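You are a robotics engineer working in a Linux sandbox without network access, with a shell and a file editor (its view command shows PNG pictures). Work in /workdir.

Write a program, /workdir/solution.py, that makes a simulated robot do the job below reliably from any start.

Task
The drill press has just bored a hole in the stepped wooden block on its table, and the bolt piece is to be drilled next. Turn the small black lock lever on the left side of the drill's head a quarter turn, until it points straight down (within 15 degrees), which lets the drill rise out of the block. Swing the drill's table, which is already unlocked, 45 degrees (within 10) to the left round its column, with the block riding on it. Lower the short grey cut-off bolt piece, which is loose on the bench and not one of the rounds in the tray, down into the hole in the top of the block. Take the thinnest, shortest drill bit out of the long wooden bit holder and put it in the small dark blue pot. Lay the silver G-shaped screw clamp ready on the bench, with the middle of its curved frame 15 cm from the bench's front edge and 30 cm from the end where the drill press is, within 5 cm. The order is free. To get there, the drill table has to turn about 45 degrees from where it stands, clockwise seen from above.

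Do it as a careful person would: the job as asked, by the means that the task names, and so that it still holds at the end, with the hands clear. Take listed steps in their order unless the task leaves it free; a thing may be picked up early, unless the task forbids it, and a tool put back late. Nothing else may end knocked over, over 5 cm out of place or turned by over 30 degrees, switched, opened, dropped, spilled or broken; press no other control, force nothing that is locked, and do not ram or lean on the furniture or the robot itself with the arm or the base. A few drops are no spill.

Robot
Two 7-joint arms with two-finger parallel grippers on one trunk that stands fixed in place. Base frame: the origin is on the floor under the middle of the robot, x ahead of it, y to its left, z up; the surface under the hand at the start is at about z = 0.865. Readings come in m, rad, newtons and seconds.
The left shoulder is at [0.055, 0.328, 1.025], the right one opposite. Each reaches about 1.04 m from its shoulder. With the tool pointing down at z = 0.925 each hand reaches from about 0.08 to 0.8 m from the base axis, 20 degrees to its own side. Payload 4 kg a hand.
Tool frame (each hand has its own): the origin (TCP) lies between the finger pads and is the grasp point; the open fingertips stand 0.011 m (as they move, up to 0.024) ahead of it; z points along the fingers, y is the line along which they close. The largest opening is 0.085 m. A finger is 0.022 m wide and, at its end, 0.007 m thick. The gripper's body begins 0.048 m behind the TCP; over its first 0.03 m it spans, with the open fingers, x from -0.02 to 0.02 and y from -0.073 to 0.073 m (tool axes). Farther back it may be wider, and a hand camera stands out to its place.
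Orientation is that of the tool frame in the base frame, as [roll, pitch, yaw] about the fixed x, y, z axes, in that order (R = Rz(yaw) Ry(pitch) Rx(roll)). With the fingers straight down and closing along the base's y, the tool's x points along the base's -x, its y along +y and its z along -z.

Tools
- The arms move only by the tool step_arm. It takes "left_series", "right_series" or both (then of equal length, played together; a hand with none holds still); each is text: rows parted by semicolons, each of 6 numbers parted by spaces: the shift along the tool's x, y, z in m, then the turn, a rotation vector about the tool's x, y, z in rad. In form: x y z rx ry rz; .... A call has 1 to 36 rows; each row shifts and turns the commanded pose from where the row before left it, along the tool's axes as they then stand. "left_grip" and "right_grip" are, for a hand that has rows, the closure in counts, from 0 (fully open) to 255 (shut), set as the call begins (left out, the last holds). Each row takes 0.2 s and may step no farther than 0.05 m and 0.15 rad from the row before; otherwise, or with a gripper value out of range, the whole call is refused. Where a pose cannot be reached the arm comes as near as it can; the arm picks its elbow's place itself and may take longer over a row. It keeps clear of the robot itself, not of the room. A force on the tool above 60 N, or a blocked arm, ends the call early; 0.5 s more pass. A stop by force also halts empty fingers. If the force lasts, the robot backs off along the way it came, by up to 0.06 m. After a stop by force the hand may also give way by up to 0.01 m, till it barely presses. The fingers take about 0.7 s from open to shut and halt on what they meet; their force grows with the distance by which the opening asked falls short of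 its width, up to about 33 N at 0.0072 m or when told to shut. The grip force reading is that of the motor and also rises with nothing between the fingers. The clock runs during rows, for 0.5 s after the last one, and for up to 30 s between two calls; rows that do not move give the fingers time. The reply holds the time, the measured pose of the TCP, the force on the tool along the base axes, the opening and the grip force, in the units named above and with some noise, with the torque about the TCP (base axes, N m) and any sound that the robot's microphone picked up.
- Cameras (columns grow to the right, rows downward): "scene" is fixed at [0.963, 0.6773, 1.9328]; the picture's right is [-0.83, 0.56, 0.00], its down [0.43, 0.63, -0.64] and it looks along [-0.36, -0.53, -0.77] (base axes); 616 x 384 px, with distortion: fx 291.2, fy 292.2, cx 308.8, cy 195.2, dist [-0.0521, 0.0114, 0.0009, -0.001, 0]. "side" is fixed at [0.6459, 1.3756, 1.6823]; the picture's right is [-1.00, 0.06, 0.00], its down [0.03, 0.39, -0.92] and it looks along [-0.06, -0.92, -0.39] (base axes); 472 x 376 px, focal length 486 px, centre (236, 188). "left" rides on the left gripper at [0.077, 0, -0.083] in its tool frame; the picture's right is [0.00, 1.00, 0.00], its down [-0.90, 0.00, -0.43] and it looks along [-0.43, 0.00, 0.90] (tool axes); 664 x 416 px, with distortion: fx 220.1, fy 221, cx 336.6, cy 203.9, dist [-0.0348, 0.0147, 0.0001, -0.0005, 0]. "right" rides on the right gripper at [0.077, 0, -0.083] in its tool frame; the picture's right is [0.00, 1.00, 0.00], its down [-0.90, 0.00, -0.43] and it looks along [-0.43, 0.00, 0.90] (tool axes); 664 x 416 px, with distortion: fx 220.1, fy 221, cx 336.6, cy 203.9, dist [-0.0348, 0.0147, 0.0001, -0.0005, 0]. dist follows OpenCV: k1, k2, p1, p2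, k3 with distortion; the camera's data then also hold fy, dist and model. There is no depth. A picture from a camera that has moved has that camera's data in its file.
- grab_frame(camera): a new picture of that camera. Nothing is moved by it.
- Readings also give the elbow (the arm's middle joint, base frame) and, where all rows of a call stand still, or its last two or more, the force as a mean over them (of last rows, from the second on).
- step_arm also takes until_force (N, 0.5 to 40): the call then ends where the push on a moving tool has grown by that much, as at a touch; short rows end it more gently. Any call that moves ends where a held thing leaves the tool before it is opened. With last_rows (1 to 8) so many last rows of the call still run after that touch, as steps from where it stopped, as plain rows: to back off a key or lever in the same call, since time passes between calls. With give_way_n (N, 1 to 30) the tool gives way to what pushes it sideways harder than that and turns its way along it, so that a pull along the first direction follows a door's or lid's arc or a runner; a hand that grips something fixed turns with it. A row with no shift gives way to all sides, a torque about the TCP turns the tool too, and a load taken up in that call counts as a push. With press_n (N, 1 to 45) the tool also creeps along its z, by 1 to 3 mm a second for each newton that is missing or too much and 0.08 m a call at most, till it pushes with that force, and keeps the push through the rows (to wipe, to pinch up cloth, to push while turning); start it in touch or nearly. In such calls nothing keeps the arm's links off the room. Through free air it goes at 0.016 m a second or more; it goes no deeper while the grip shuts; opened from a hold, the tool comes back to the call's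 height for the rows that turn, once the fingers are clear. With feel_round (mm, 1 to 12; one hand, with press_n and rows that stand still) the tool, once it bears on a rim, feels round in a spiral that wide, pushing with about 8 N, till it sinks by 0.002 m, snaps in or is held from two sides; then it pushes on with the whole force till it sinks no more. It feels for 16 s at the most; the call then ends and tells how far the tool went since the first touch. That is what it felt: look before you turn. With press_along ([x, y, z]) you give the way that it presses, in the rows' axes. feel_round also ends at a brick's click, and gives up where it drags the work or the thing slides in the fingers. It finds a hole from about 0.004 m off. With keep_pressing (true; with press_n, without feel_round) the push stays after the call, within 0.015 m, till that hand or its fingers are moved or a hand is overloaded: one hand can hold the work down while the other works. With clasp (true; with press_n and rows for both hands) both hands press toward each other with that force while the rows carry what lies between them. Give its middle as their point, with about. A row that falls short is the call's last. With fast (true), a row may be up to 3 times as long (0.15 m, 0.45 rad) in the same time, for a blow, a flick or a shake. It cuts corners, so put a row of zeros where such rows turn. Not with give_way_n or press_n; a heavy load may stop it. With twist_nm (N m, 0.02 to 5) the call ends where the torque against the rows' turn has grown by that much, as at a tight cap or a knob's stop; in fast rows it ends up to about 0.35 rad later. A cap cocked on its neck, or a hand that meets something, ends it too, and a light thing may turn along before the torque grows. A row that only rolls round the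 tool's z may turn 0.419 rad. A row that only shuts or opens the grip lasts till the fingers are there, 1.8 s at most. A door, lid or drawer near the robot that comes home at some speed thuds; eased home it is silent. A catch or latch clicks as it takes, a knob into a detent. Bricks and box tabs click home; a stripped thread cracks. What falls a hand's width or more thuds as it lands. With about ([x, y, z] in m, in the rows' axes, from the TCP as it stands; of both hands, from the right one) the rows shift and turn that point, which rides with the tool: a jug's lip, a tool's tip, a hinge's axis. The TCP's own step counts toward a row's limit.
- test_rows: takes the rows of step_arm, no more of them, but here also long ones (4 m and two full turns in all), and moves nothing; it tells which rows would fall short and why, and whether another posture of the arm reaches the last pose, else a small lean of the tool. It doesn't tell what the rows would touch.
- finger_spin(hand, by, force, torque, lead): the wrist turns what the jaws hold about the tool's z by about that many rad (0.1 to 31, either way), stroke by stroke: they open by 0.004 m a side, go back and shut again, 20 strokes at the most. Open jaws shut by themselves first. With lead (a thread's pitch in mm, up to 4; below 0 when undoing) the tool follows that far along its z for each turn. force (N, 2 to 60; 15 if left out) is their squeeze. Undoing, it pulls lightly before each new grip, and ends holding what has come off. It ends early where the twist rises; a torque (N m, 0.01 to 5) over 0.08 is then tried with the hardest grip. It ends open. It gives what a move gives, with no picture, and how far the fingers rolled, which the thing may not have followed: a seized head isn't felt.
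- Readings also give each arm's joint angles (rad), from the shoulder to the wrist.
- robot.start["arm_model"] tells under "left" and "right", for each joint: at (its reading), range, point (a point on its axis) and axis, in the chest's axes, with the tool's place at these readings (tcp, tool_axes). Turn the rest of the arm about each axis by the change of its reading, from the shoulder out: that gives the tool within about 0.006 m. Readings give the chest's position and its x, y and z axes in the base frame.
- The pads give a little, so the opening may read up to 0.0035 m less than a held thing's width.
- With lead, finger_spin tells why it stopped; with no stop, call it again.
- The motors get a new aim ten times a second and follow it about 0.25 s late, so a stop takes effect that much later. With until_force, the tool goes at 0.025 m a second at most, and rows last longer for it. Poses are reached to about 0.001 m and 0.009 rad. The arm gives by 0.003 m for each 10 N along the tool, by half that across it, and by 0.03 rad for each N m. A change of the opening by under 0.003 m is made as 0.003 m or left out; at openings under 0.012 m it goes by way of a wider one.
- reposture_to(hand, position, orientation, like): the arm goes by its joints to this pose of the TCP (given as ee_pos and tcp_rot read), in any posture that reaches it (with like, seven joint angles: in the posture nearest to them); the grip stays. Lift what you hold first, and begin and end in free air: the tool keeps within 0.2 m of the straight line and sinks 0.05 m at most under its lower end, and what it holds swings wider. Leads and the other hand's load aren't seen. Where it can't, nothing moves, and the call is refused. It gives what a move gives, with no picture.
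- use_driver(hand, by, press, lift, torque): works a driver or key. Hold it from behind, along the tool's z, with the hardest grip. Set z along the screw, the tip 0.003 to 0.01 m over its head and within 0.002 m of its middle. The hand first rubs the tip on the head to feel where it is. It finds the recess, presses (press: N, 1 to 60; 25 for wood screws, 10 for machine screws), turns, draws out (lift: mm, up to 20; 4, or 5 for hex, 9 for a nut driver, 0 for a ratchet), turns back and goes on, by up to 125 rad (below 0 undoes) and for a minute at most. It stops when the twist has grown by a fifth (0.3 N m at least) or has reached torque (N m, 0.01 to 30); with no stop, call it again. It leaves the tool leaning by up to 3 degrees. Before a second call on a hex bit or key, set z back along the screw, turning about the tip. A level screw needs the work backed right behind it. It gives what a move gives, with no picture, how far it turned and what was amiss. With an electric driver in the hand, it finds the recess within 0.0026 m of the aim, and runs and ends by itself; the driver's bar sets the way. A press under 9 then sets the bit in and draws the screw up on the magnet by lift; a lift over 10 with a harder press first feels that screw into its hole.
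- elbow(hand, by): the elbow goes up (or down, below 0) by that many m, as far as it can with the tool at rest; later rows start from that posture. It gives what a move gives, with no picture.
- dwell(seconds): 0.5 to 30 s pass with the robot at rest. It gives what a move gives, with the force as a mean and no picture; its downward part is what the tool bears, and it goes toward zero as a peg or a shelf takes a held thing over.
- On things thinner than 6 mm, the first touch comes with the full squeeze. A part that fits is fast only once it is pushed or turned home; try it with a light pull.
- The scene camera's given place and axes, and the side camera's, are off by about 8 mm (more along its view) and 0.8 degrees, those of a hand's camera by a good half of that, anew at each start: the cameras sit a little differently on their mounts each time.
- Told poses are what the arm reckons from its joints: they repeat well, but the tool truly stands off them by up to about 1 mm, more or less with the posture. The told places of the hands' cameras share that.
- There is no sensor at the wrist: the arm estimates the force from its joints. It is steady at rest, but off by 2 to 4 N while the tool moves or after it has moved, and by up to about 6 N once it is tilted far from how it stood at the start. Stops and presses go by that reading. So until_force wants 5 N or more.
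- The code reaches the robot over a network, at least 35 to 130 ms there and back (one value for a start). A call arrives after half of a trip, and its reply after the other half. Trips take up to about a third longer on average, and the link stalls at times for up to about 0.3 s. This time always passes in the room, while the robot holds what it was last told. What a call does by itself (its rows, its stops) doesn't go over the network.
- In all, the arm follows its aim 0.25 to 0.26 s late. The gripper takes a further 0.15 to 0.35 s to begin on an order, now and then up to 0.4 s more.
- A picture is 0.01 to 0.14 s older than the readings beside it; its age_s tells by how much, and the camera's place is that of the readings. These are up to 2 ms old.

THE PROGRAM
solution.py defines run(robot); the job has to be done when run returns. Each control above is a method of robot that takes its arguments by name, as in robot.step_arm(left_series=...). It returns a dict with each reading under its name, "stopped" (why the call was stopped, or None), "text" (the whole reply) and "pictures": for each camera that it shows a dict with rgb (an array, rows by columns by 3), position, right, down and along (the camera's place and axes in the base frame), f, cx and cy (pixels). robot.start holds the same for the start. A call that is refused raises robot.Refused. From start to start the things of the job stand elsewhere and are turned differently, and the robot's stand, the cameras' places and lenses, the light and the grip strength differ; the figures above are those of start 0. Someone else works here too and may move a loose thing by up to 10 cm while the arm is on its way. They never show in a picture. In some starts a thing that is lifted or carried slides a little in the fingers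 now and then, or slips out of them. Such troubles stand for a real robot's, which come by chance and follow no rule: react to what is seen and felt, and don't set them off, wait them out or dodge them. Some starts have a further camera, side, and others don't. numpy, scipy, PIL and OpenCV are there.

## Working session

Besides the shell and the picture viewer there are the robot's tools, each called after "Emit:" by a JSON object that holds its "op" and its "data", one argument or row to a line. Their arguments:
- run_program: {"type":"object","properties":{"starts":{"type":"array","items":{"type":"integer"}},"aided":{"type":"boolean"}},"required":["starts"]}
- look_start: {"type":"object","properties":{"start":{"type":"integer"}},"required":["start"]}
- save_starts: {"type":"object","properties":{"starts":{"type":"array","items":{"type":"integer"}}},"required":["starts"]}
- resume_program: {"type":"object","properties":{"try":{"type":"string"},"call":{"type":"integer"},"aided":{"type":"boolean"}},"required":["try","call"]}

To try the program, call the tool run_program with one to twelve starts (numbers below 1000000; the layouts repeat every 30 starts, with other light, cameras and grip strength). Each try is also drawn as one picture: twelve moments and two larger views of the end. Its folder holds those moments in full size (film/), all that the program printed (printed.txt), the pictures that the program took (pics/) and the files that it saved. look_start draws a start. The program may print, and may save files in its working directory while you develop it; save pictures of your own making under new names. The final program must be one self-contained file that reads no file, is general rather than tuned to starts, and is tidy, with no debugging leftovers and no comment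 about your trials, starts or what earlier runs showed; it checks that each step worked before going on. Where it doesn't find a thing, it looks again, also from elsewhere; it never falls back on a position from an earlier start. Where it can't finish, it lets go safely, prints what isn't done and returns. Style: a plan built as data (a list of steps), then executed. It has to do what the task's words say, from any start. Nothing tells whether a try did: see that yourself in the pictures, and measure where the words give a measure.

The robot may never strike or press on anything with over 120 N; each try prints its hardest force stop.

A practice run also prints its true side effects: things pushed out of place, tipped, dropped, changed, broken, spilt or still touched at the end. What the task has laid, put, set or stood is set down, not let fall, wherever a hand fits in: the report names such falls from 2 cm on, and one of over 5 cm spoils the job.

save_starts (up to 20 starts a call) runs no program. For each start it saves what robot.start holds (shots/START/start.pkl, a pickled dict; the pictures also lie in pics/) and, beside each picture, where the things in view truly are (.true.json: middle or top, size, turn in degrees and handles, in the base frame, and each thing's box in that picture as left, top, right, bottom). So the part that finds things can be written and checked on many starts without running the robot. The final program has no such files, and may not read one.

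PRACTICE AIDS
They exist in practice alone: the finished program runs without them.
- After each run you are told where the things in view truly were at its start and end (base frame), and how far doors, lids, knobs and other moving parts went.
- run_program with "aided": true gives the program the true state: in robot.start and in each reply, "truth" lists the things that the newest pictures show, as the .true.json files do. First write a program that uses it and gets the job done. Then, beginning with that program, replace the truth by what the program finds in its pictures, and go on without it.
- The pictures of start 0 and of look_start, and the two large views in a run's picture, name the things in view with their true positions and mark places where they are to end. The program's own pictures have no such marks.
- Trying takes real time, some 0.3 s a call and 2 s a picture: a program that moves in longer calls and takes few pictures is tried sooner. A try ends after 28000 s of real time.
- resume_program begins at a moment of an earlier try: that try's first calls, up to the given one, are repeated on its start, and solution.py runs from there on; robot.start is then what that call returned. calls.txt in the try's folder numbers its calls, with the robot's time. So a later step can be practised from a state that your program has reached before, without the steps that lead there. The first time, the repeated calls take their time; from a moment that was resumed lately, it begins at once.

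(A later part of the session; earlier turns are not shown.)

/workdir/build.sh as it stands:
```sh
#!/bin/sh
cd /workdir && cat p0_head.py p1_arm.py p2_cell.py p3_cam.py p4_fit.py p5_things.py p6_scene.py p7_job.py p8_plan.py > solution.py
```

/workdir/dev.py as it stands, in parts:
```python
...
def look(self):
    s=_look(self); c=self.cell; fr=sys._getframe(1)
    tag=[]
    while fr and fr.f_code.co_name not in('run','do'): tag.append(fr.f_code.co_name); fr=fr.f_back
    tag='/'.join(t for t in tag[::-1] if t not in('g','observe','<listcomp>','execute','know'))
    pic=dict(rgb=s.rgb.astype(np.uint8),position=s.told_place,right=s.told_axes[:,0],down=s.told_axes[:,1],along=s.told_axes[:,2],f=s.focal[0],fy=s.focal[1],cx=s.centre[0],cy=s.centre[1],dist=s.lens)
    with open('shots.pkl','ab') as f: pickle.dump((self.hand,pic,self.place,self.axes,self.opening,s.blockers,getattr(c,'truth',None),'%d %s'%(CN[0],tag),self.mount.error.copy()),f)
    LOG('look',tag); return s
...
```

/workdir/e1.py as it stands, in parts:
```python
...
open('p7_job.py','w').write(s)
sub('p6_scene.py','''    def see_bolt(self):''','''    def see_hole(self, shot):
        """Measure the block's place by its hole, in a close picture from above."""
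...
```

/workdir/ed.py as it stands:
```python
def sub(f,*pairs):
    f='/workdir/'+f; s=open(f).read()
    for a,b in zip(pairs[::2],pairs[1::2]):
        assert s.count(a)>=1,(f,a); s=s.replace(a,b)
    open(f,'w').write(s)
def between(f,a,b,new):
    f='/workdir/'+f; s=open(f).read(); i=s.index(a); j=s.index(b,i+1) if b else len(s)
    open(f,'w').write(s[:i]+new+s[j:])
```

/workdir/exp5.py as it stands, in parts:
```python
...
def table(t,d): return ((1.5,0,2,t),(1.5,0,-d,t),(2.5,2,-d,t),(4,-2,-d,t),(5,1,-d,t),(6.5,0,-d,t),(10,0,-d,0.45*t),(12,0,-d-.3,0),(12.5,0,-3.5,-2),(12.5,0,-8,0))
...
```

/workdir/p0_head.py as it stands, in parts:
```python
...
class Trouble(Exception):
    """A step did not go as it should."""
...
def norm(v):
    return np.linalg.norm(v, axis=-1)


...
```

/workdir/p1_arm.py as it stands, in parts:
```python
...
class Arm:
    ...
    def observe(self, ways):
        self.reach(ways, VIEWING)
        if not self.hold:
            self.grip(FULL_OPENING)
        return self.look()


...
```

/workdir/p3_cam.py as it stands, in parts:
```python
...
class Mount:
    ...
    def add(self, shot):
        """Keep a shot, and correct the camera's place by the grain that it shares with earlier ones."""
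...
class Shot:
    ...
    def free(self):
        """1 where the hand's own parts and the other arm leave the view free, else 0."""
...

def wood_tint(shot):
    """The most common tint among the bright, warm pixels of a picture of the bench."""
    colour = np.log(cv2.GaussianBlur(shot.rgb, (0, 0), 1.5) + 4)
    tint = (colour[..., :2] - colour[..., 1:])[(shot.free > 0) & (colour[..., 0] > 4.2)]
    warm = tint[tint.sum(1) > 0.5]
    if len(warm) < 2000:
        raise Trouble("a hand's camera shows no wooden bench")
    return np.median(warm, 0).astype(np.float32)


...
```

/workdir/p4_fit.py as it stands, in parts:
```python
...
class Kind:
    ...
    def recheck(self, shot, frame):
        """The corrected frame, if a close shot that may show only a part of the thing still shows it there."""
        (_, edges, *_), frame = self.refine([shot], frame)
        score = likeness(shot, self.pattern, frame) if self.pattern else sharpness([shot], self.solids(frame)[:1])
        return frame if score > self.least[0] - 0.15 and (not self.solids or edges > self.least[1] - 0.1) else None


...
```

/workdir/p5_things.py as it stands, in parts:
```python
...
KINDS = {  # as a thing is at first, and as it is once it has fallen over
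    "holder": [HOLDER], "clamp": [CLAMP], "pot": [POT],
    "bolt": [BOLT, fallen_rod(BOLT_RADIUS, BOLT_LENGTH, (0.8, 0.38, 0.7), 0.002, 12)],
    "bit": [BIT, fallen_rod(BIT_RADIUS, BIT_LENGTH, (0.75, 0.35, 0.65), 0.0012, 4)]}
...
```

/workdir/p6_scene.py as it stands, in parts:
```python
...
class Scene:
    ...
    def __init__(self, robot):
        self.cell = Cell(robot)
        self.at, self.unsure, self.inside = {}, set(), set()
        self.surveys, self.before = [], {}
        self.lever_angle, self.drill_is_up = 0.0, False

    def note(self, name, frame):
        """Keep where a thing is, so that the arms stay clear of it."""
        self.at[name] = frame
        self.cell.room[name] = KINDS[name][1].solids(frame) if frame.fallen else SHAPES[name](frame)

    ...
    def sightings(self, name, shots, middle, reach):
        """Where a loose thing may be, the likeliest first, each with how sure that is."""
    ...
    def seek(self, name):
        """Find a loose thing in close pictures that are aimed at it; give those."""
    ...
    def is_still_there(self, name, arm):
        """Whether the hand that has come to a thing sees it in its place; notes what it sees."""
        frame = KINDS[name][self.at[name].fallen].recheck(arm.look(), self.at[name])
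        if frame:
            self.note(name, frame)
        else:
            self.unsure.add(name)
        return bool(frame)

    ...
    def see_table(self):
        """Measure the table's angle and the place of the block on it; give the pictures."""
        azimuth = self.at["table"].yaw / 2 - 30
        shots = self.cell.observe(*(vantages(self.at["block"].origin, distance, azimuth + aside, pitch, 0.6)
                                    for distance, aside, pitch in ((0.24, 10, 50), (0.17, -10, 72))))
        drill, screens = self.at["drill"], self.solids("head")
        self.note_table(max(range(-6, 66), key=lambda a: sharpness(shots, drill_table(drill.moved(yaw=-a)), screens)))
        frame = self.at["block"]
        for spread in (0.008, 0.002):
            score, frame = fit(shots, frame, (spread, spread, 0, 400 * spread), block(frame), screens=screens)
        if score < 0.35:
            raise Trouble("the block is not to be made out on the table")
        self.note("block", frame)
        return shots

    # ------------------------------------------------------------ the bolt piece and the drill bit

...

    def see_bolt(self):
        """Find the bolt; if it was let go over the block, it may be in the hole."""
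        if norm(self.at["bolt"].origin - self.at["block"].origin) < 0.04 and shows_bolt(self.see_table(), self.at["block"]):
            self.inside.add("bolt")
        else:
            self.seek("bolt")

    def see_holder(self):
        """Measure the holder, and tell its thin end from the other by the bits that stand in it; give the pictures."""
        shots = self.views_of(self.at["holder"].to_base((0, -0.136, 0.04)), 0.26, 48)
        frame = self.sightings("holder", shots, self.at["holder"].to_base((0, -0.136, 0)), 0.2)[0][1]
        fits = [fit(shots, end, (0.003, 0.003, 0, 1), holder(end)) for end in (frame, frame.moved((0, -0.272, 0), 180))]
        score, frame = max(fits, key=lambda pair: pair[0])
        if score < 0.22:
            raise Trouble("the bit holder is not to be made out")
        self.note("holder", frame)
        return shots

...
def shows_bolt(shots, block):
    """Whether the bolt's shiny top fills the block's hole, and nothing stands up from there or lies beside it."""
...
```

View /workdir/v.png

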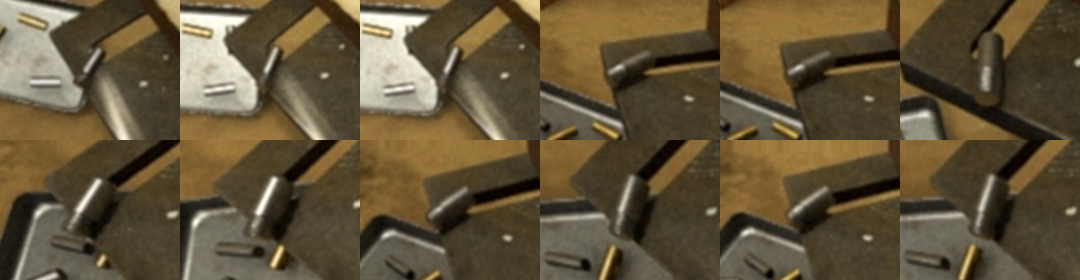

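```bash
cd /workdir && sed -n 1,56p p5_things.py | grep -n "def drill_table" -A8; cat rv.py; python - <<'E'
from ed import *
sub('p3_cam.py','''def wood_tint(shot):''','''class Retake(Shot):
    """A shot from where an earlier one was taken. Only what has changed since counts as odd."""

    def __init__(self, shot, earlier):
        vars(self).update(vars(shot), earlier=earlier)

    @layer
    def odd(self):
        new, old = (cv2.GaussianBlur(shot.light, (0, 0), 0.8) for shot in (self, self.earlier))
        warp = cv2.findTransformECC(new, old, np.eye(2, 3, dtype=np.float32), cv2.MOTION_AFFINE,
                                    (cv2.TERM_CRITERIA_COUNT, 30, 0), self.free.astype(np.uint8), 5)[1]
        old = cv2.warpAffine(old, warp, new.shape[::-1], flags=cv2.INTER_LINEAR | cv2.WARP_INVERSE_MAP)
        old += np.median(new - old)
        change = np.maximum(new - cv2.dilate(old, None), cv2.erode(old, None) - new)
        return np.clip(cv2.morphologyEx(change, cv2.MORPH_CLOSE, np.ones((5, 5))) / 0.12 - 0.3, 0, 1)


def wood_tint(shot):''')
sub('p6_scene.py','''        self.surveys, self.before = [], {}
''','''        self.surveys, self.table_shots, self.before = [], [], {}
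''','''            raise Trouble("the block is not to be made out on the table")
        self.note("block", frame)
''','''            raise Trouble("the block is not to be made out on the table")
        self.note("block", frame)
        if "table" in self.unsure:
            self.table_shots = shots
''','''        frame = KINDS[name][self.at[name].fallen].recheck(arm.look(), self.at[name])
''','''        if self.at[name].origin[2] > BENCH_HEIGHT + 0.1:
            return True
        frame = KINDS[name][self.at[name].fallen].recheck(arm.look(), self.at[name])
''')
between('p6_scene.py','    def see_bolt(self):','    def see_holder','''    def finds_on_table(self, name):
        """Whether a thing has fallen on the drill's table; it shows there only by comparison with earlier pictures."""
        arms = {arm.mount: arm for arm in self.cell.arms.values()}
        with suppress(NoWay, cv2.error):
            shots = [Retake(self.cell.use(arms[old.mount]).observe([Way([old.tool])]), old) for old in self.table_shots]
            for surplus, frame in self.sightings(name, shots, self.at["block"].origin, 0.02)[:1]:
                if surplus > -0.25:
                    self.note(name, frame)
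                    return True
        return False

    def see_bolt(self):
        """Find the bolt; once it has left the fingers, it may be in the hole or on the drill's table."""
        distance = norm((self.at["bolt"].origin - self.at["block"].origin)[:2]) if "bolt" in self.before else np.inf
        if distance < 0.04 and shows_bolt(self.see_table(), self.at["block"]):
            self.inside.add("bolt")
        elif not (distance < 0.25 and self.table_shots and self.finds_on_table("bolt")):
            self.seek("bolt")

''')
E
sed -n '/def ledges/,/def views_of/p' p6_scene.py
```

```text
29:def drill_table(frame):
30-    """The table, in a frame at the column's foot that turns with it."""
31-    return [Solid(frame, (-0.216, -0.082, 0.111), (-0.047, 0.082, 0.122))]
32-
33-
34-def drill_head(frame):
35-    """The head, its belt cover, spring cap and lever hub, and the column, in a frame at the lock lever's pivot."""
36-    return [Solid(frame, (-0.046, -0.105, -0.007), (0.184, -0.021, 0.085), 0.008),
37-            Solid(frame, (-0.045, -0.126, 0.091), (0.334, 0.0, 0.146), 0.038),
"""rebuild a Job from an earlier run's log, for resume experiments"""
import dev,re,glob
from dev import *
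import dv
def calls_of(run,text):
    return [int(l[1:].split()[0]) for l in open(glob.glob(f'/workdir/runs/{run}*/log.txt')[0]) if '=====' in l and text in l]
def which(robot,runs,text):
    """the run among these whose log fits the present readings"""
    for run in runs:
        L=open(glob.glob(f'/workdir/runs/{run}*/log.txt')[0]).read().split('\n')
        for c in calls_of(run,text):
            ls=[l for l in L if re.match(r'\[\d+ \d+s\] (step|repo) ',l) and int(l[1:].split()[0])<=c]
            m=re.match(r'\[\d+ \d+s\] \w+ (\w) \[(.*?)\]',ls[-1]); p=np.array(m[2].split(),float)
            if norm(p-robot.start[{'l':'left','r':'right'}[m[1]]+'_ee_pos'])<0.003: return run,c
    raise SystemExit('no run fits')
def revive(robot,run,call):
    patch(robot); job=Job(robot); n=int(run.split('start')[1]); CN[0]=call
    B=job.at['bench']=Frame(np.array([0.2,-0.38,0.865])+shift_of(n)); job.cell.room.update(bench_room(B))
    keep=LOGF[0]; LOGF[0]='/dev/null'
    for l in open(glob.glob(f'/workdir/runs/{run}*/log.txt')[0]):
        m=re.match(r'\[(\d+) \d+s\]   note (\w+) \[(.*?)\] (\S+) (FALLEN)?',l)
        if m and int(m[1])<=call: job.note(m[2],Frame(np.array(m[3].split(),float),float(m[4]),fallen=bool(m[5])))
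    job.lever_angle,job.drill_is_up=90,True; job.note_head(job.at['head'].moved(COLUMN_FROM_LEVER)); LOGF[0]=keep
    for s in load(run):
        if int(s.tag.split()[0])>call: break
        m=job.cell.arms[s.hand].mount; m.wood=s.mount.wood; m.error=s.err; s.mount=m; m.shots.append(s); m.matches=[0]*50
        if 'survey' in s.tag or 'find_bench' in s.tag: job.surveys.append(s)
    job.unsure={'bit','clamp','pot'}
    job.cell.parked={a for a in job.cell.arms.values() if abs(a.place[1])>0.6 and a.place[0]<0.5 and a.place[2]>1.15}
    return job
    def ledges(self):
        """The solids on top of which a thing may land instead of on the bench, with their names."""
        return [("drill", self.cell.room["drill"][0]), ("table", self.cell.room["table"][0]),
                *(("block", solid) for solid in self.cell.room["block"])]

    def ground_under(self, point):
        tops = [solid.top for _, solid in self.ledges() if solid.distance(at_height(point, solid.top)) < 1e-6]
        return at_height(point, max([BENCH_HEIGHT] + [top for top in tops if top < point[2] + 0.015]))

    def doubt(self, name, frame):
        """How much speaks against a sighting: it is on no surface or in another thing, or lay there before this fell."""
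        place = frame.origin
        others = self.solids("drill", "block", *({"holder", "clamp", "pot"} - self.unsure - {name}) & set(self.at))
        if norm(self.ground_under(place) - place) > 0.001 or any(solid.distance(place + 0.005 * UP) < 0.001 for solid in others):
            return 1.0
        kind = KINDS[name][frame.fallen]
        taken_from, shots = self.before.get(name, (place, ()))
        return 0.5 * presence(shots, *kind.solids(frame)) if isinstance(kind, SmallRod) and norm(place - taken_from) > 0.03 else 0.0

    def sightings(self, name, shots, middle, reach):
        """Where a loose thing may be, the likeliest first, each with how sure that is."""
        kinds = [kind for kind in KINDS[name] if kind.pattern and (name in self.before or not kind.fallen)]
        areas = [(at_height(middle, BENCH_HEIGHT), reach)]
        if len(KINDS[name]) > 1 and name in self.before:
            areas += [(at_height(solid.middle, solid.top), 0.14) for _, solid in self.ledges()
                      if solid.distance(at_height(middle, solid.top)) < np.max(reach)]
        found = [pair for kind, (place, span) in product(kinds, areas)
                 for pair in kind.candidates(shots, place, span, 2 + int(40 * np.max(span)) * (name not in ("holder", "clamp")))]
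        return sorted(((surplus - self.doubt(name, frame), frame) for surplus, frame in found), key=lambda pair: -pair[0])

    def views_of(self, target, distance=0.27, pitch=68, aside=22):
```

```bash
cd /workdir && ls && wc -l p?_*.py p?.py 2>/dev/null; cat build.sh; cat drops.json; cat dev.py
```

```text
__pycache__
build.sh
chk.py
dev.py
driver.py
drops.json
dv.py
e1.py
ed.py
exp1.py
exp2.py
exp3.py
exp4.py
exp5.py
exp6.py
fake.py
holes.pkl
kin.py
mont.py
old
p0_head.py
p1_arm.py
p2_cell.py
p3_cam.py
p4_fit.py
p5_things.py
p6_scene.py
p7_job.py
p8_plan.py
picks.pkl
pics
pots.pkl
rep.py
runs
rv.py
sh.py
shots
solution.py
start0
t1.py
t10.py
t11.py
t12.py
t13.py
t14.py
t15.py
t16.py
t17.py
t18.py
t19.py
t2.py
t20.py
t21.py
t22.py
t23.py
t24.py
t25.py
t26.py
t27.py
t28.py
t28b.py
t29.py
t3.py
t30.py
t31.py
t32.py
t33.py
t34.py
t35.py
t36.py
t37.py
t38.py
t39.py
t4.py
t40.py
t41.py
t42.py
t43.py
t44.py
t45.py
t46.py
t47.py
t48.py
t49.py
t5.py
t6.py
t7.py
t8.py
t9.py
tables.pkl
tr.py
v
v.png
zoom.py
   200 p0_head.py
   431 p1_arm.py
    72 p2_cell.py
   221 p3_cam.py
   182 p4_fit.py
   188 p5_things.py
   312 p6_scene.py
   345 p7_job.py
    48 p8_plan.py
  1999 total
#!/bin/sh
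cd /workdir && cat p0_head.py p1_arm.py p2_cell.py p3_cam.py p4_fit.py p5_things.py p6_scene.py p7_job.py p8_plan.py > solution.py
[]import json,pickle,sys,time,os,traceback
import numpy as np
import dv
from dv import *
np.set_printoptions(precision=4,suppress=True,linewidth=200)
def patch(robot):
    if 'arm_model' not in robot.start: robot.start['arm_model']=pickle.load(open('/workdir/shots/0/start.pkl','rb'))['arm_model']
CN=[0,0]; LOGF=['log.txt']
def LOG(*a):
    with open(LOGF[0],'a') as f: print('[%d %.0fs]'%(CN[0],CN[1]),*a,file=f)
def wrapf(owner,name,fmt):
    f=getattr(owner,name) if not isinstance(owner,dict) else owner[name]
    def g(*a,**k):
        t=time.process_time(); r=f(*a,**k)
        try:
            m=fmt(r,*a,**k)
            if m: LOG('  '+name,m,'cpu%.1f'%(time.process_time()-t))
        except Exception as e: LOG('logerr',name,repr(e))
        return r
    if isinstance(owner,dict): owner[name]=g
    else: setattr(owner,name,g)
NAMES=dict(bolt='cut-off bolt piece',pot='dip pot',clamp='rusty screw clamp',bit='3 mm drill bit',block='holding block bore',holder='3 mm drill bit',head='quill lock lever',table='drill table',drill='drill table')
WATCH={'cut-off bolt piece':'bolt','dip pot':'pot','rusty screw clamp':'clamp','3 mm drill bit':'bit','holding block bore':'block'}
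LAST={}; TRACK=[False]
def watch(c,r):
    if 'truth' in r: c.truth={t['name']:t for t in r['truth']}
    for t in r.get('truth',()):
        n=WATCH.get(t['name'])
        if not n: continue
        p=np.array(t.get('centre',t.get('top'))); held=next((a for a in c.arms.values() if a.hold and a.hold.name==n),None)
        if held: LOG('  HELD',n,(((p-held.place)@held.axes)*1000).round(0),'vs foot',((p-held.foot)*1000).round(0),'tilt',t.get('tilt'),'yaw',t.get('yaw'),'w %.4f'%held.opening,'T',held.read('torque').round(2) if n=='clamp' else '')
        elif n in LAST and norm(p-LAST[n])>0.005: LOG('  MOVED',n,LAST[n],'->',p,'tilt',t.get('tilt'),'yaw',t.get('yaw'))
        LAST[n]=p
class Spy:
    def __init__(s,robot): s.robot=robot; s.start=robot.start; s.Refused=robot.Refused; s.cell=None
    def __getattr__(s,control):
        def f(**a):
            c=s.cell; CN[0]+=1
            try: r=getattr(s.robot,control)(**a)
            except s.Refused as e: LOG('REFUSED',control,str(e)[:150]); raise
            if 't' in r: CN[1]=r['t']; c.reading=r
            watch(c,r)
            if control in('step_arm','reposture_to'):
                h='left' if 'left_series' in a or a.get('hand')=='left' else 'right'; arm=c.arms[h]
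                ex={k:v for k,v in r.items() if not k.startswith(('left_','right_','chest')) and 'allow a turn' not in k and k not in('t','stopped','text','pictures','truth','arm_model','stops so far')}
                LOG(control[:4],h[0],arm.place.round(4),'F',arm.read('force').round(1),'w %.4f f%.0f'%(arm.opening,arm.read('finger_force')),{k:v for k,v in a.items() if k not in('left_series','right_series','hand','position','like','orientation','press_along')} or '',r['stopped'] or '',ex or '')
                if TRACK[0] and arm.hold: CN[0]+=1; watch(c,s.robot.grab_frame(camera=h))
            return r
        return f
_init=Cell.__init__
def init(self,robot):
    spy=Spy(robot); spy.cell=self; _init(self,spy)
Cell.__init__=init
def vs(job,name,f):
    t=(getattr(job.cell,'truth',None) or {}).get(NAMES[name])
    if not t: return ''
    if name=='head': return 'true pivot %s now %s'%(t['pivot'],t['now'])
    if name in('table','drill'): return 'err %s now %s'%(((f.origin-t['pivot'])[:2]*1000).round(1),t['now'])
    p=np.array(t.get('centre',t.get('top'))); return 'err %s true %s yaw %s tilt %s'%(((f.origin-p)[:2]*1000).round(1),p,t.get('yaw'),t.get('tilt'))
def azp(ax): return 'az %.0f p %.0f'%(bearing(np.cross(UP,ax[:,1])),np.degrees(np.arctan2(-ax[2,2],ax[2,0])))
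wrapf(Scene,'note',lambda r,j,n,f:'%s %s %.1f %s %s'%(n,f.origin,f.yaw,'FALLEN' if f.fallen else '',vs(j,n,f)))
wrapf(Scene,'sightings',lambda r,j,n,sh,m,re:'%s n=%d '%(n,len(sh))+' '.join('%.2f@%s%s'%(a,b.origin.round(3),'F'*b.fallen) for a,b in r[:3]))
wrapf(Arm,'reach',lambda r,a,w,l:'%s %d ways %s cost %.1f q %s'%(a.hand[0],len(w),azp(r.poses[-1][1]),r.cost,a.q.round(1)))
wrapf(Arm,'reposture',lambda r,a,w,l:'REPOSTURE '+a.hand)
wrapf(Job,'best_hold',lambda r,j,n,*a:'%s %s'%(n,r and (r[0].hand,r[1].pitch,round(r[1].cost,1))))
wrapf(Scene,'see_head',lambda r,j:'lever %s up %s'%(j.lever_angle,j.drill_is_up))
wrapf(dv.__dict__,'collar_height',lambda r,*a:'%.3f'%r)
wrapf(dv.__dict__,'likeness',lambda r,*a:'%.2f'%r)
for _n in('is_over_pot','shows_bit','shows_bolt'): wrapf(dv.__dict__,_n,lambda r,*a:str(r))
wrapf(Kind,'recheck',lambda r,*a:'ok' if r else 'FAILED')
wrapf(dv.__dict__,'fit',lambda r,sh,f,sp,solids=(),pattern=(),screens=():'%.2f d=%s %.1f'%(r[0],((r[1].origin-f.origin)*1000).round(1),r[1].yaw-f.yaw) if sys._getframe(3).f_code.co_name!='candidates' else None)
_look=Arm.look
def look(self):
    s=_look(self); c=self.cell; fr=sys._getframe(1)
    tag=[]
    while fr and fr.f_code.co_name not in('run','do'): tag.append(fr.f_code.co_name); fr=fr.f_back
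    tag='/'.join(t for t in tag[::-1] if t not in('g','observe','<listcomp>','execute','know'))
    pic=dict(rgb=s.rgb.astype(np.uint8),position=s.told_place,right=s.told_axes[:,0],down=s.told_axes[:,1],along=s.told_axes[:,2],f=s.focal[0],fy=s.focal[1],cx=s.centre[0],cy=s.centre[1],dist=s.lens)
    with open('shots.pkl','ab') as f: pickle.dump((self.hand,pic,self.place,self.axes,self.opening,s.blockers,getattr(c,'truth',None),'%d %s'%(CN[0],tag),self.mount.error.copy()),f)
    LOG('look',tag); return s
Arm.look=look
_plan=dv.plan
def logged_plan(job):
    steps=_plan(job)
    for s in steps:
        def do(f=s.do,n=s.name):
            LOG('=====',n)
            try: f()
            except Trouble as e: LOG('TROUBLE',e); raise
            except Exception: LOG('CRASH',traceback.format_exc()); raise
        s.do=do
    rec=job.recover
    def recover():
        try: rec()
        except Exception: LOG('RECOVER FAILED',traceback.format_exc()); raise
    job.recover=recover
    return steps
dv.plan=logged_plan

# ---- practice only: let a held thing fall at chosen places, to test the recovery
DROPS={}
def next_drops():
    import fcntl
    try:
        with open('/workdir/drops.json','r+') as f:
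            fcntl.flock(f,fcntl.LOCK_EX); q=json.load(f); d=q.pop(0) if q else {}; f.seek(0); f.truncate(); json.dump(q,f)
    except FileNotFoundError: d={}
    DROPS.clear(); DROPS.update(d); LOG('DROPS',d); return d
_pick=Job.pick
def pick(job,name,later):
    arm=_pick(job,name,later)
    if DROPS.get(name):
        ref,x,y,z=DROPS[name].pop(0); p=job.at[ref].to_base((x,y,z)); LOG('DROPPING',name,ref,p)
        arm.reach([Way([arm.hold.pose(p,az,t)]) for az in range(0,360,15) for t in((0,) if arm.hold.foot_is_free else (90,-90))],Limits(0.03,(),arm.hold))
        arm.step([np.zeros(6)]*3,0.03); arm.step([np.zeros(6)]*5,0)
    return arm
Job.pick=pick
def run(robot,only=None):
    d=next_drops(); job=Job(robot); steps=dv.plan(job)
    if d:
        for s in steps: s.tries+=2*sum(map(len,d.values()))
    if d.get('only'): steps=[s for s in steps if s.name.split()[0] in d['only']]
    u=execute(steps,job.recover); import resource; LOG('rss',resource.getrusage(resource.RUSAGE_SELF).ru_maxrss//1024,'cpu',time.process_time()); print('undone',u)
```

```bash
cd /workdir && cat p6_scene.py
```

```text
# ---------------------------------------------------------------- looking

SURVEY = {  # for each hand: the place looked at in the bench's frame, distance, azimuth and pitch
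    "left": (((0.42, 0.65, 0), 0.45, 0, 75), ((0.25, 0.45, 0), 0.33, -30, 85), ((0.62, 0.42, 0), 0.38, -20, 60),
             ((0.62, 0.70, 0), 0.36, 5, 60)),
    "right": (((0.28, 0.25, 0), 0.40, 15, 75), ((0.22, 0.42, 0), 0.33, 45, 80), ((0.47, 0.14, 0.05), 0.34, -35, 55))}
SWEEP = corners((0.15, 0.40, 0.65), (0.25, 0.50, 0.75), (0,))


class Scene:
    """Where the things on the bench are, which of that is unsure, and the ways to see them."""

    def __init__(self, robot):
        self.cell = Cell(robot)
        self.at, self.unsure, self.inside = {}, set(), set()
        self.surveys, self.table_shots, self.before = [], [], {}
        self.lever_angle, self.drill_is_up = 0.0, False

    def note(self, name, frame):
        """Keep where a thing is, so that the arms stay clear of it."""
        self.at[name] = frame
        self.cell.room[name] = KINDS[name][1].solids(frame) if frame.fallen else SHAPES[name](frame)

    def note_taking(self, name):
        """Keep where a thing is taken from, and the pictures so far, which show what else lies about."""
        self.before[name] = self.at[name].origin, [shot for arm in self.cell.arms.values() for shot in arm.mount.shots]

    def solids(self, *names):
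        return [solid for name in names for solid in self.cell.room.get(name, ())]

    def know(self, name):
        """Where a thing is; if that is unsure, it is looked for first."""
        if name in self.unsure:
            getattr(self, f"see_{name}", partial(self.seek, name))()
            self.unsure.discard(name)
        return self.at[name]

    def find_bench(self):
        """Find the bench's corner by the drill, from where the hands stand or else from over the front edge."""
        shots = [arm.look() for arm in self.cell.arms.values()]
        for y in (None, -0.45, -0.2):
            if y:
                self.cell.room["bench"] = [Solid(Frame(np.zeros(3)), (0.2, -2, 0), (2, 2, BENCH_HEIGHT + 0.1)),
                                           Solid(Frame(np.zeros(3)), (0.5, -2, 0), (2, 2, 2))]
                shots.append(self.cell.arms["right"].observe(vantages(np.array([0.25, y, BENCH_HEIGHT]), 0.45, 90, 85)))
            surplus, bench = BENCH.candidates(shots, np.array([0.3, -0.4, BENCH_HEIGHT]), (0.2, 0.45), 1)[0]
            if surplus > 0:
                self.at["bench"], self.surveys = bench, shots
                self.cell.room.update(bench_room(bench), head=[Solid(bench, (0.32, -0.1, 0), (0.9, 0.25, 1))],
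                                      holder=[Solid(bench, (0.6, 0.4, 0), (0.9, 1.0, 0.15))])
                return
        raise Trouble("the bench's corner is not to be seen")

    def survey(self):
        """Look the bench over with both hands, and note the drill and the loose things roughly."""
        bench = self.at["bench"]
        for hand, views in SURVEY.items():
            arm = self.cell.use(self.cell.arms[hand])
            for target, *view in views:
                with suppress(NoWay):
                    self.surveys.append(arm.observe(vantages(bench.to_base(target), *view)))
        bench = self.at["bench"] = fit(self.surveys, bench, (0.005, 0.005, 0, 1), pattern=BENCH.pattern)[1]
        self.cell.room.update(bench_room(bench))
        surplus, drill = DRILL.candidates(self.surveys, bench.to_base((0.55, 0.15, 0)), (0.25, 0.2), 2, bench.yaw)[0]
        if surplus < 0:
            raise Trouble("the drill press is not to be seen")
        self.note("drill", drill)
        self.note("table", drill)
        self.note_head(drill)
        self.note_block_under_drill()
        for name in ("holder", "clamp", "pot", "bolt"):
            self.note(name, self.sightings(name, self.surveys, *self.whole_bench())[0][1])
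        self.note("bit", self.at["holder"].moved((0, 0, BIT_FOOT)))
        self.unsure |= {"head", "bit", "clamp", "pot", "bolt"}

    def whole_bench(self):
        half = np.array(BENCH_SIZE) / 2
        return self.at["bench"].to_base((*half, 0)), half

    def ledges(self):
        """The solids on top of which a thing may land instead of on the bench, with their names."""
        return [("drill", self.cell.room["drill"][0]), ("table", self.cell.room["table"][0]),
                *(("block", solid) for solid in self.cell.room["block"])]

    def ground_under(self, point):
        tops = [solid.top for _, solid in self.ledges() if solid.distance(at_height(point, solid.top)) < 1e-6]
        return at_height(point, max([BENCH_HEIGHT] + [top for top in tops if top < point[2] + 0.015]))

    def doubt(self, name, frame):
        """How much speaks against a sighting: it is on no surface or in another thing, or lay there before this fell."""
        place = frame.origin
        others = self.solids("drill", "block", *({"holder", "clamp", "pot"} - self.unsure - {name}) & set(self.at))
        if norm(self.ground_under(place) - place) > 0.001 or any(solid.distance(place + 0.005 * UP) < 0.001 for solid in others):
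            return 1.0
        kind = KINDS[name][frame.fallen]
        taken_from, shots = self.before.get(name, (place, ()))
        return 0.5 * presence(shots, *kind.solids(frame)) if isinstance(kind, SmallRod) and norm(place - taken_from) > 0.03 else 0.0

    def sightings(self, name, shots, middle, reach):
        """Where a loose thing may be, the likeliest first, each with how sure that is."""
        kinds = [kind for kind in KINDS[name] if kind.pattern and (name in self.before or not kind.fallen)]
        areas = [(at_height(middle, BENCH_HEIGHT), reach)]
        if len(KINDS[name]) > 1 and name in self.before:
            areas += [(at_height(solid.middle, solid.top), 0.14) for _, solid in self.ledges()
                      if solid.distance(at_height(middle, solid.top)) < np.max(reach)]
        found = [pair for kind, (place, span) in product(kinds, areas)
                 for pair in kind.candidates(shots, place, span, 2 + int(40 * np.max(span)) * (name not in ("holder", "clamp")))]
        return sorted(((surplus - self.doubt(name, frame), frame) for surplus, frame in found), key=lambda pair: -pair[0])

    def views_of(self, target, distance=0.27, pitch=68, aside=22):
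        """Two close pictures of a place, from the side of the nearer shoulder."""
        shoulder = min((arm.shoulder for arm in self.cell.arms.values()), key=lambda point: norm(point - target))
        azimuth = bearing(target - shoulder)
        return self.cell.observe(*(vantages(target, distance, azimuth + side * aside, pitch) for side in (1, -1)))

    def suggestions(self, name):
        """Places to look for a loose thing, and from how steeply above and how far aside to look: where it
        last was, then what old and new pictures of the whole bench suggest."""
        last = self.at[name].origin
        yield last, 68, 22
        yield at_height(last, BENCH_HEIGHT), 48, 40
        for fresh in (False, True):
            if fresh:
                self.surveys = self.cell.observe(*(vantages(spot, 0.3, 0, 70) for spot in self.at["bench"].to_base(SWEEP)))
            if fresh or name not in self.before:
                yield from [(frame.origin, 68, 22) for _, frame in self.sightings(name, self.surveys, *self.whole_bench())[:3]]

    def seek(self, name):
        """Find a loose thing in close pictures that are aimed at it; give those."""
        for place, *view in self.suggestions(name):
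            with suppress(NoWay):
                for _ in range(3):
                    shots = self.views_of(place + 0.02 * UP, 0.27, *view)
                    for reach in (0.02, 0.17):
                        surplus, frame = self.sightings(name, shots, place, reach)[0]
                        aimed = norm((frame.origin - place)[:2]) < 0.04
                        if aimed and surplus > 0.05 * (reach < 0.05):
                            self.note(name, frame)
                            return shots
                    if aimed or surplus < -0.08:
                        break
                    place = frame.origin
        raise Trouble(f"the {name} is not to be seen")

    def is_still_there(self, name, arm):
        """Whether the hand that has come to a thing sees it in its place; notes what it sees."""
        if self.at[name].origin[2] > BENCH_HEIGHT + 0.1:
            return True
        frame = KINDS[name][self.at[name].fallen].recheck(arm.look(), self.at[name])
        if frame:
            self.note(name, frame)
        else:
            self.unsure.add(name)
        return bool(frame)

    def bare_spots(self, near):
        """Places where the bench is bare and clear of the drill's table, the nearest first."""
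        spots = lattice(near - 0.3, near + 0.3, 0.03, BENCH_HEIGHT).reshape(-1, 3)
        around = spots[:, None] + np.vstack([circle(0.015, 0, 6), circle(0.04, 0)])
        good = evidence(self.surveys, "wood", around).mean(1) > 0.85
        good &= self.at["bench"].to_local(spots)[:, :2].min(1) > 0.12
        for solid in self.solids("drill", "wall", "holder", "pot", "clamp"):
            good &= solid.distance(spots) > 0.07
        good &= norm((spots - self.at["drill"].origin)[:, :2]) > 0.3
        return sorted(spots[good], key=lambda spot: norm(spot - near))

    # ------------------------------------------------------------ the drill press

    def note_head(self, frame):
        """Note the head and its lever by a frame at the column's foot that is turned like the head."""
        self.note("head", frame.moved(-COLUMN_FROM_LEVER))
        self.cell.room["lever"] = lock_lever(self.at["head"], self.lever_angle)

    def note_block_under_drill(self):
        quill = self.at["head"].to_base(QUILL_FROM_LEVER)
        self.note("block", Frame(at_height(quill, BENCH_HEIGHT + BLOCK_TOP), self.at["table"].yaw))

    def see_head(self):
        """Measure the head's place, the lever's angle and the chuck's height."""
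        head = self.at["head"]
        shots = self.cell.observe(*(vantages(head.to_base((0, -0.01, -0.02)), distance, head.yaw + azimuth, pitch, 0.5)
                                    for distance, azimuth, pitch in ((0.26, -52, 14), (0.22, -80, 22))))
        heads = [self.at["drill"].moved(yaw=yaw).moved(-COLUMN_FROM_LEVER) for yaw in range(-15, 16)]
        head = max(heads, key=lambda frame: sharpness(shots, drill_head(frame)))
        score, head = fit(shots, head, (0.002, 0.003, 0.001, 1), drill_head(head))
        if score < 0.35:
            raise Trouble("the drill's head is not to be made out")
        self.lever_angle = max(range(-20, 101, 2), key=lambda a: sharpness(shots, lock_lever(head, a), drill_head(head)))
        self.note_head(head.moved(COLUMN_FROM_LEVER))
        self.drill_is_up = collar_height(shots[0], head) > -0.07
        if not self.drill_is_up:
            self.note_block_under_drill()

    def table_angle(self):
        return self.at["drill"].yaw - self.at["table"].yaw

    def note_table(self, angle):
        """Note the table at this angle, with the block riding on it."""
        old, new, riding = self.at["table"], self.at["drill"].moved(yaw=-angle), self.at["block"]
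        self.note("block", new.moved(old.to_local(riding.origin), riding.yaw - old.yaw))
        self.note("table", new)

    @contextmanager
    def table_imagined_at(self, angle):
        true_angle = self.table_angle()
        self.note_table(angle)
        try:
            yield
        finally:
            self.note_table(true_angle)

    def see_table(self):
        """Measure the table's angle and the place of the block on it; give the pictures."""
        azimuth = self.at["table"].yaw / 2 - 30
        shots = self.cell.observe(*(vantages(self.at["block"].origin, distance, azimuth + aside, pitch, 0.6)
                                    for distance, aside, pitch in ((0.24, 10, 50), (0.17, -10, 72))))
        drill, screens = self.at["drill"], self.solids("head")
        self.note_table(max(range(-6, 66), key=lambda a: sharpness(shots, drill_table(drill.moved(yaw=-a)), screens)))
        frame = self.at["block"]
        for spread in (0.008, 0.002):
            score, frame = fit(shots, frame, (spread, spread, 0, 400 * spread), block(frame), screens=screens)
        if score < 0.35:
            raise Trouble("the block is not to be made out on the table")
        self.note("block", frame)
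        if "table" in self.unsure:
            self.table_shots = shots
        return shots

    # ------------------------------------------------------------ the bolt piece and the drill bit

    def see_hole(self, shot):
        """Measure the block's place by its hole, in a close picture from above."""
        self.note("block", fit([shot], self.at["block"], (0.006, 0.006, 0, 2), block(self.at["block"]), HOLE)[1])

    def finds_on_table(self, name):
        """Whether a thing has fallen on the drill's table; it shows there only by comparison with earlier pictures."""
        arms = {arm.mount: arm for arm in self.cell.arms.values()}
        with suppress(NoWay, cv2.error):
            shots = [Retake(self.cell.use(arms[old.mount]).observe([Way([old.tool])]), old) for old in self.table_shots]
            for surplus, frame in self.sightings(name, shots, self.at["block"].origin, 0.02)[:1]:
                if surplus > -0.25:
                    self.note(name, frame)
                    return True
        return False

    def see_bolt(self):
        """Find the bolt; once it has left the fingers, it may be in the hole or on the drill's table."""
        distance = norm((self.at["bolt"].origin - self.at["block"].origin)[:2]) if "bolt" in self.before else np.inf
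        if distance < 0.04 and shows_bolt(self.see_table(), self.at["block"]):
            self.inside.add("bolt")
        elif not (distance < 0.25 and self.table_shots and self.finds_on_table("bolt")):
            self.seek("bolt")

    def see_holder(self):
        """Measure the holder, and tell its thin end from the other by the bits that stand in it; give the pictures."""
        shots = self.views_of(self.at["holder"].to_base((0, -0.136, 0.04)), 0.26, 48)
        frame = self.sightings("holder", shots, self.at["holder"].to_base((0, -0.136, 0)), 0.2)[0][1]
        fits = [fit(shots, end, (0.003, 0.003, 0, 1), holder(end)) for end in (frame, frame.moved((0, -0.272, 0), 180))]
        score, frame = max(fits, key=lambda pair: pair[0])
        if score < 0.22:
            raise Trouble("the bit holder is not to be made out")
        self.note("holder", frame)
        return shots

    def see_bit(self):
        """Find the thinnest bit: in the pot if it was let go near that, else in the holder or lying about."""
        if self.at["bit"].fallen and norm(self.at["bit"].origin - self.at["pot"].origin) < 0.08:
            shots = self.seek("pot")
            if shows_bit(shots, self.at["pot"]) or shows_bit(self.views_of(self.at["pot"].origin, 0.22, 80, 50), self.at["pot"]):
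                return self.inside.add("bit")
        shots = self.see_holder()
        slot = self.at["holder"].moved((0, 0, BIT_FOOT))
        if sharpness(shots, BIT.solids(slot)[:1]) > 0.14:
            self.note("bit", slot)
        else:
            self.seek("bit")


def collar_height(shot, head):
    """Height of the chuck's black collar over the lever's pivot."""
    axis = head.to_base(QUILL_FROM_LEVER)
    heights = np.arange(-0.115, -0.045, 0.001)
    face = 0.02 * heading(bearing(shot.place - axis) + np.linspace(-45, 45, 9))
    light = np.median(shot.sample(shot.light, axis + heights[:, None, None] * UP + face)[0], 1)
    return float(heights[ndimage.uniform_filter1d(light, 15).argmin()])


def shows_bolt(shots, block):
    """Whether the bolt's shiny top fills the block's hole, and nothing stands up from there or lies beside it."""
    top, above = block.to_base(disc(0.003, 0.002, 0.001)), block.to_base(disc(0.002, 0.016, 0.001))
    around = block.to_base(np.stack([circle(radius, 0.002, 36) for radius in (0.010, 0.012, 0.014, 0.016)]))
    shine = [shot.sample(shot.steel, top)[0].mean() + np.ptp(shot.sample(shot.light, top)[0]) / 2 for shot in shots]
    stray = [max(shot.sample(shot.odd, above)[0].mean(), shot.sample(shot.odd, around)[0].mean(0).max()) for shot in shots]
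    return np.mean(shine) > 1.1 and min(stray) < 0.6


def shows_bit(shots, pot):
    """Whether a thin dark streak lies over that part of the pot's floor which shows through its mouth."""
    floor = pot.to_base(disc(0.019, POT_FLOOR, 0.0007))
    for shot in shots:
        dark, seen = shot.sample(shot.dark_lines, floor)
        seen &= norm((shot.on_level(shot.project(floor), pot.origin[2] + POT_HEIGHT) - pot.origin)[:, :2]) < 0.02
        if np.sort(dark * seen)[-20:].mean() > 0.4:
            return True
    return False


def is_over_pot(shot, pot):
    """Whether no bench shows, between or beside the fingers, where the pot's mouth should be."""
    return shot.sample(shot.wood, pot.to_base(disc(0.019, POT_HEIGHT, 0.0007)))[0].mean() < 0.025
```

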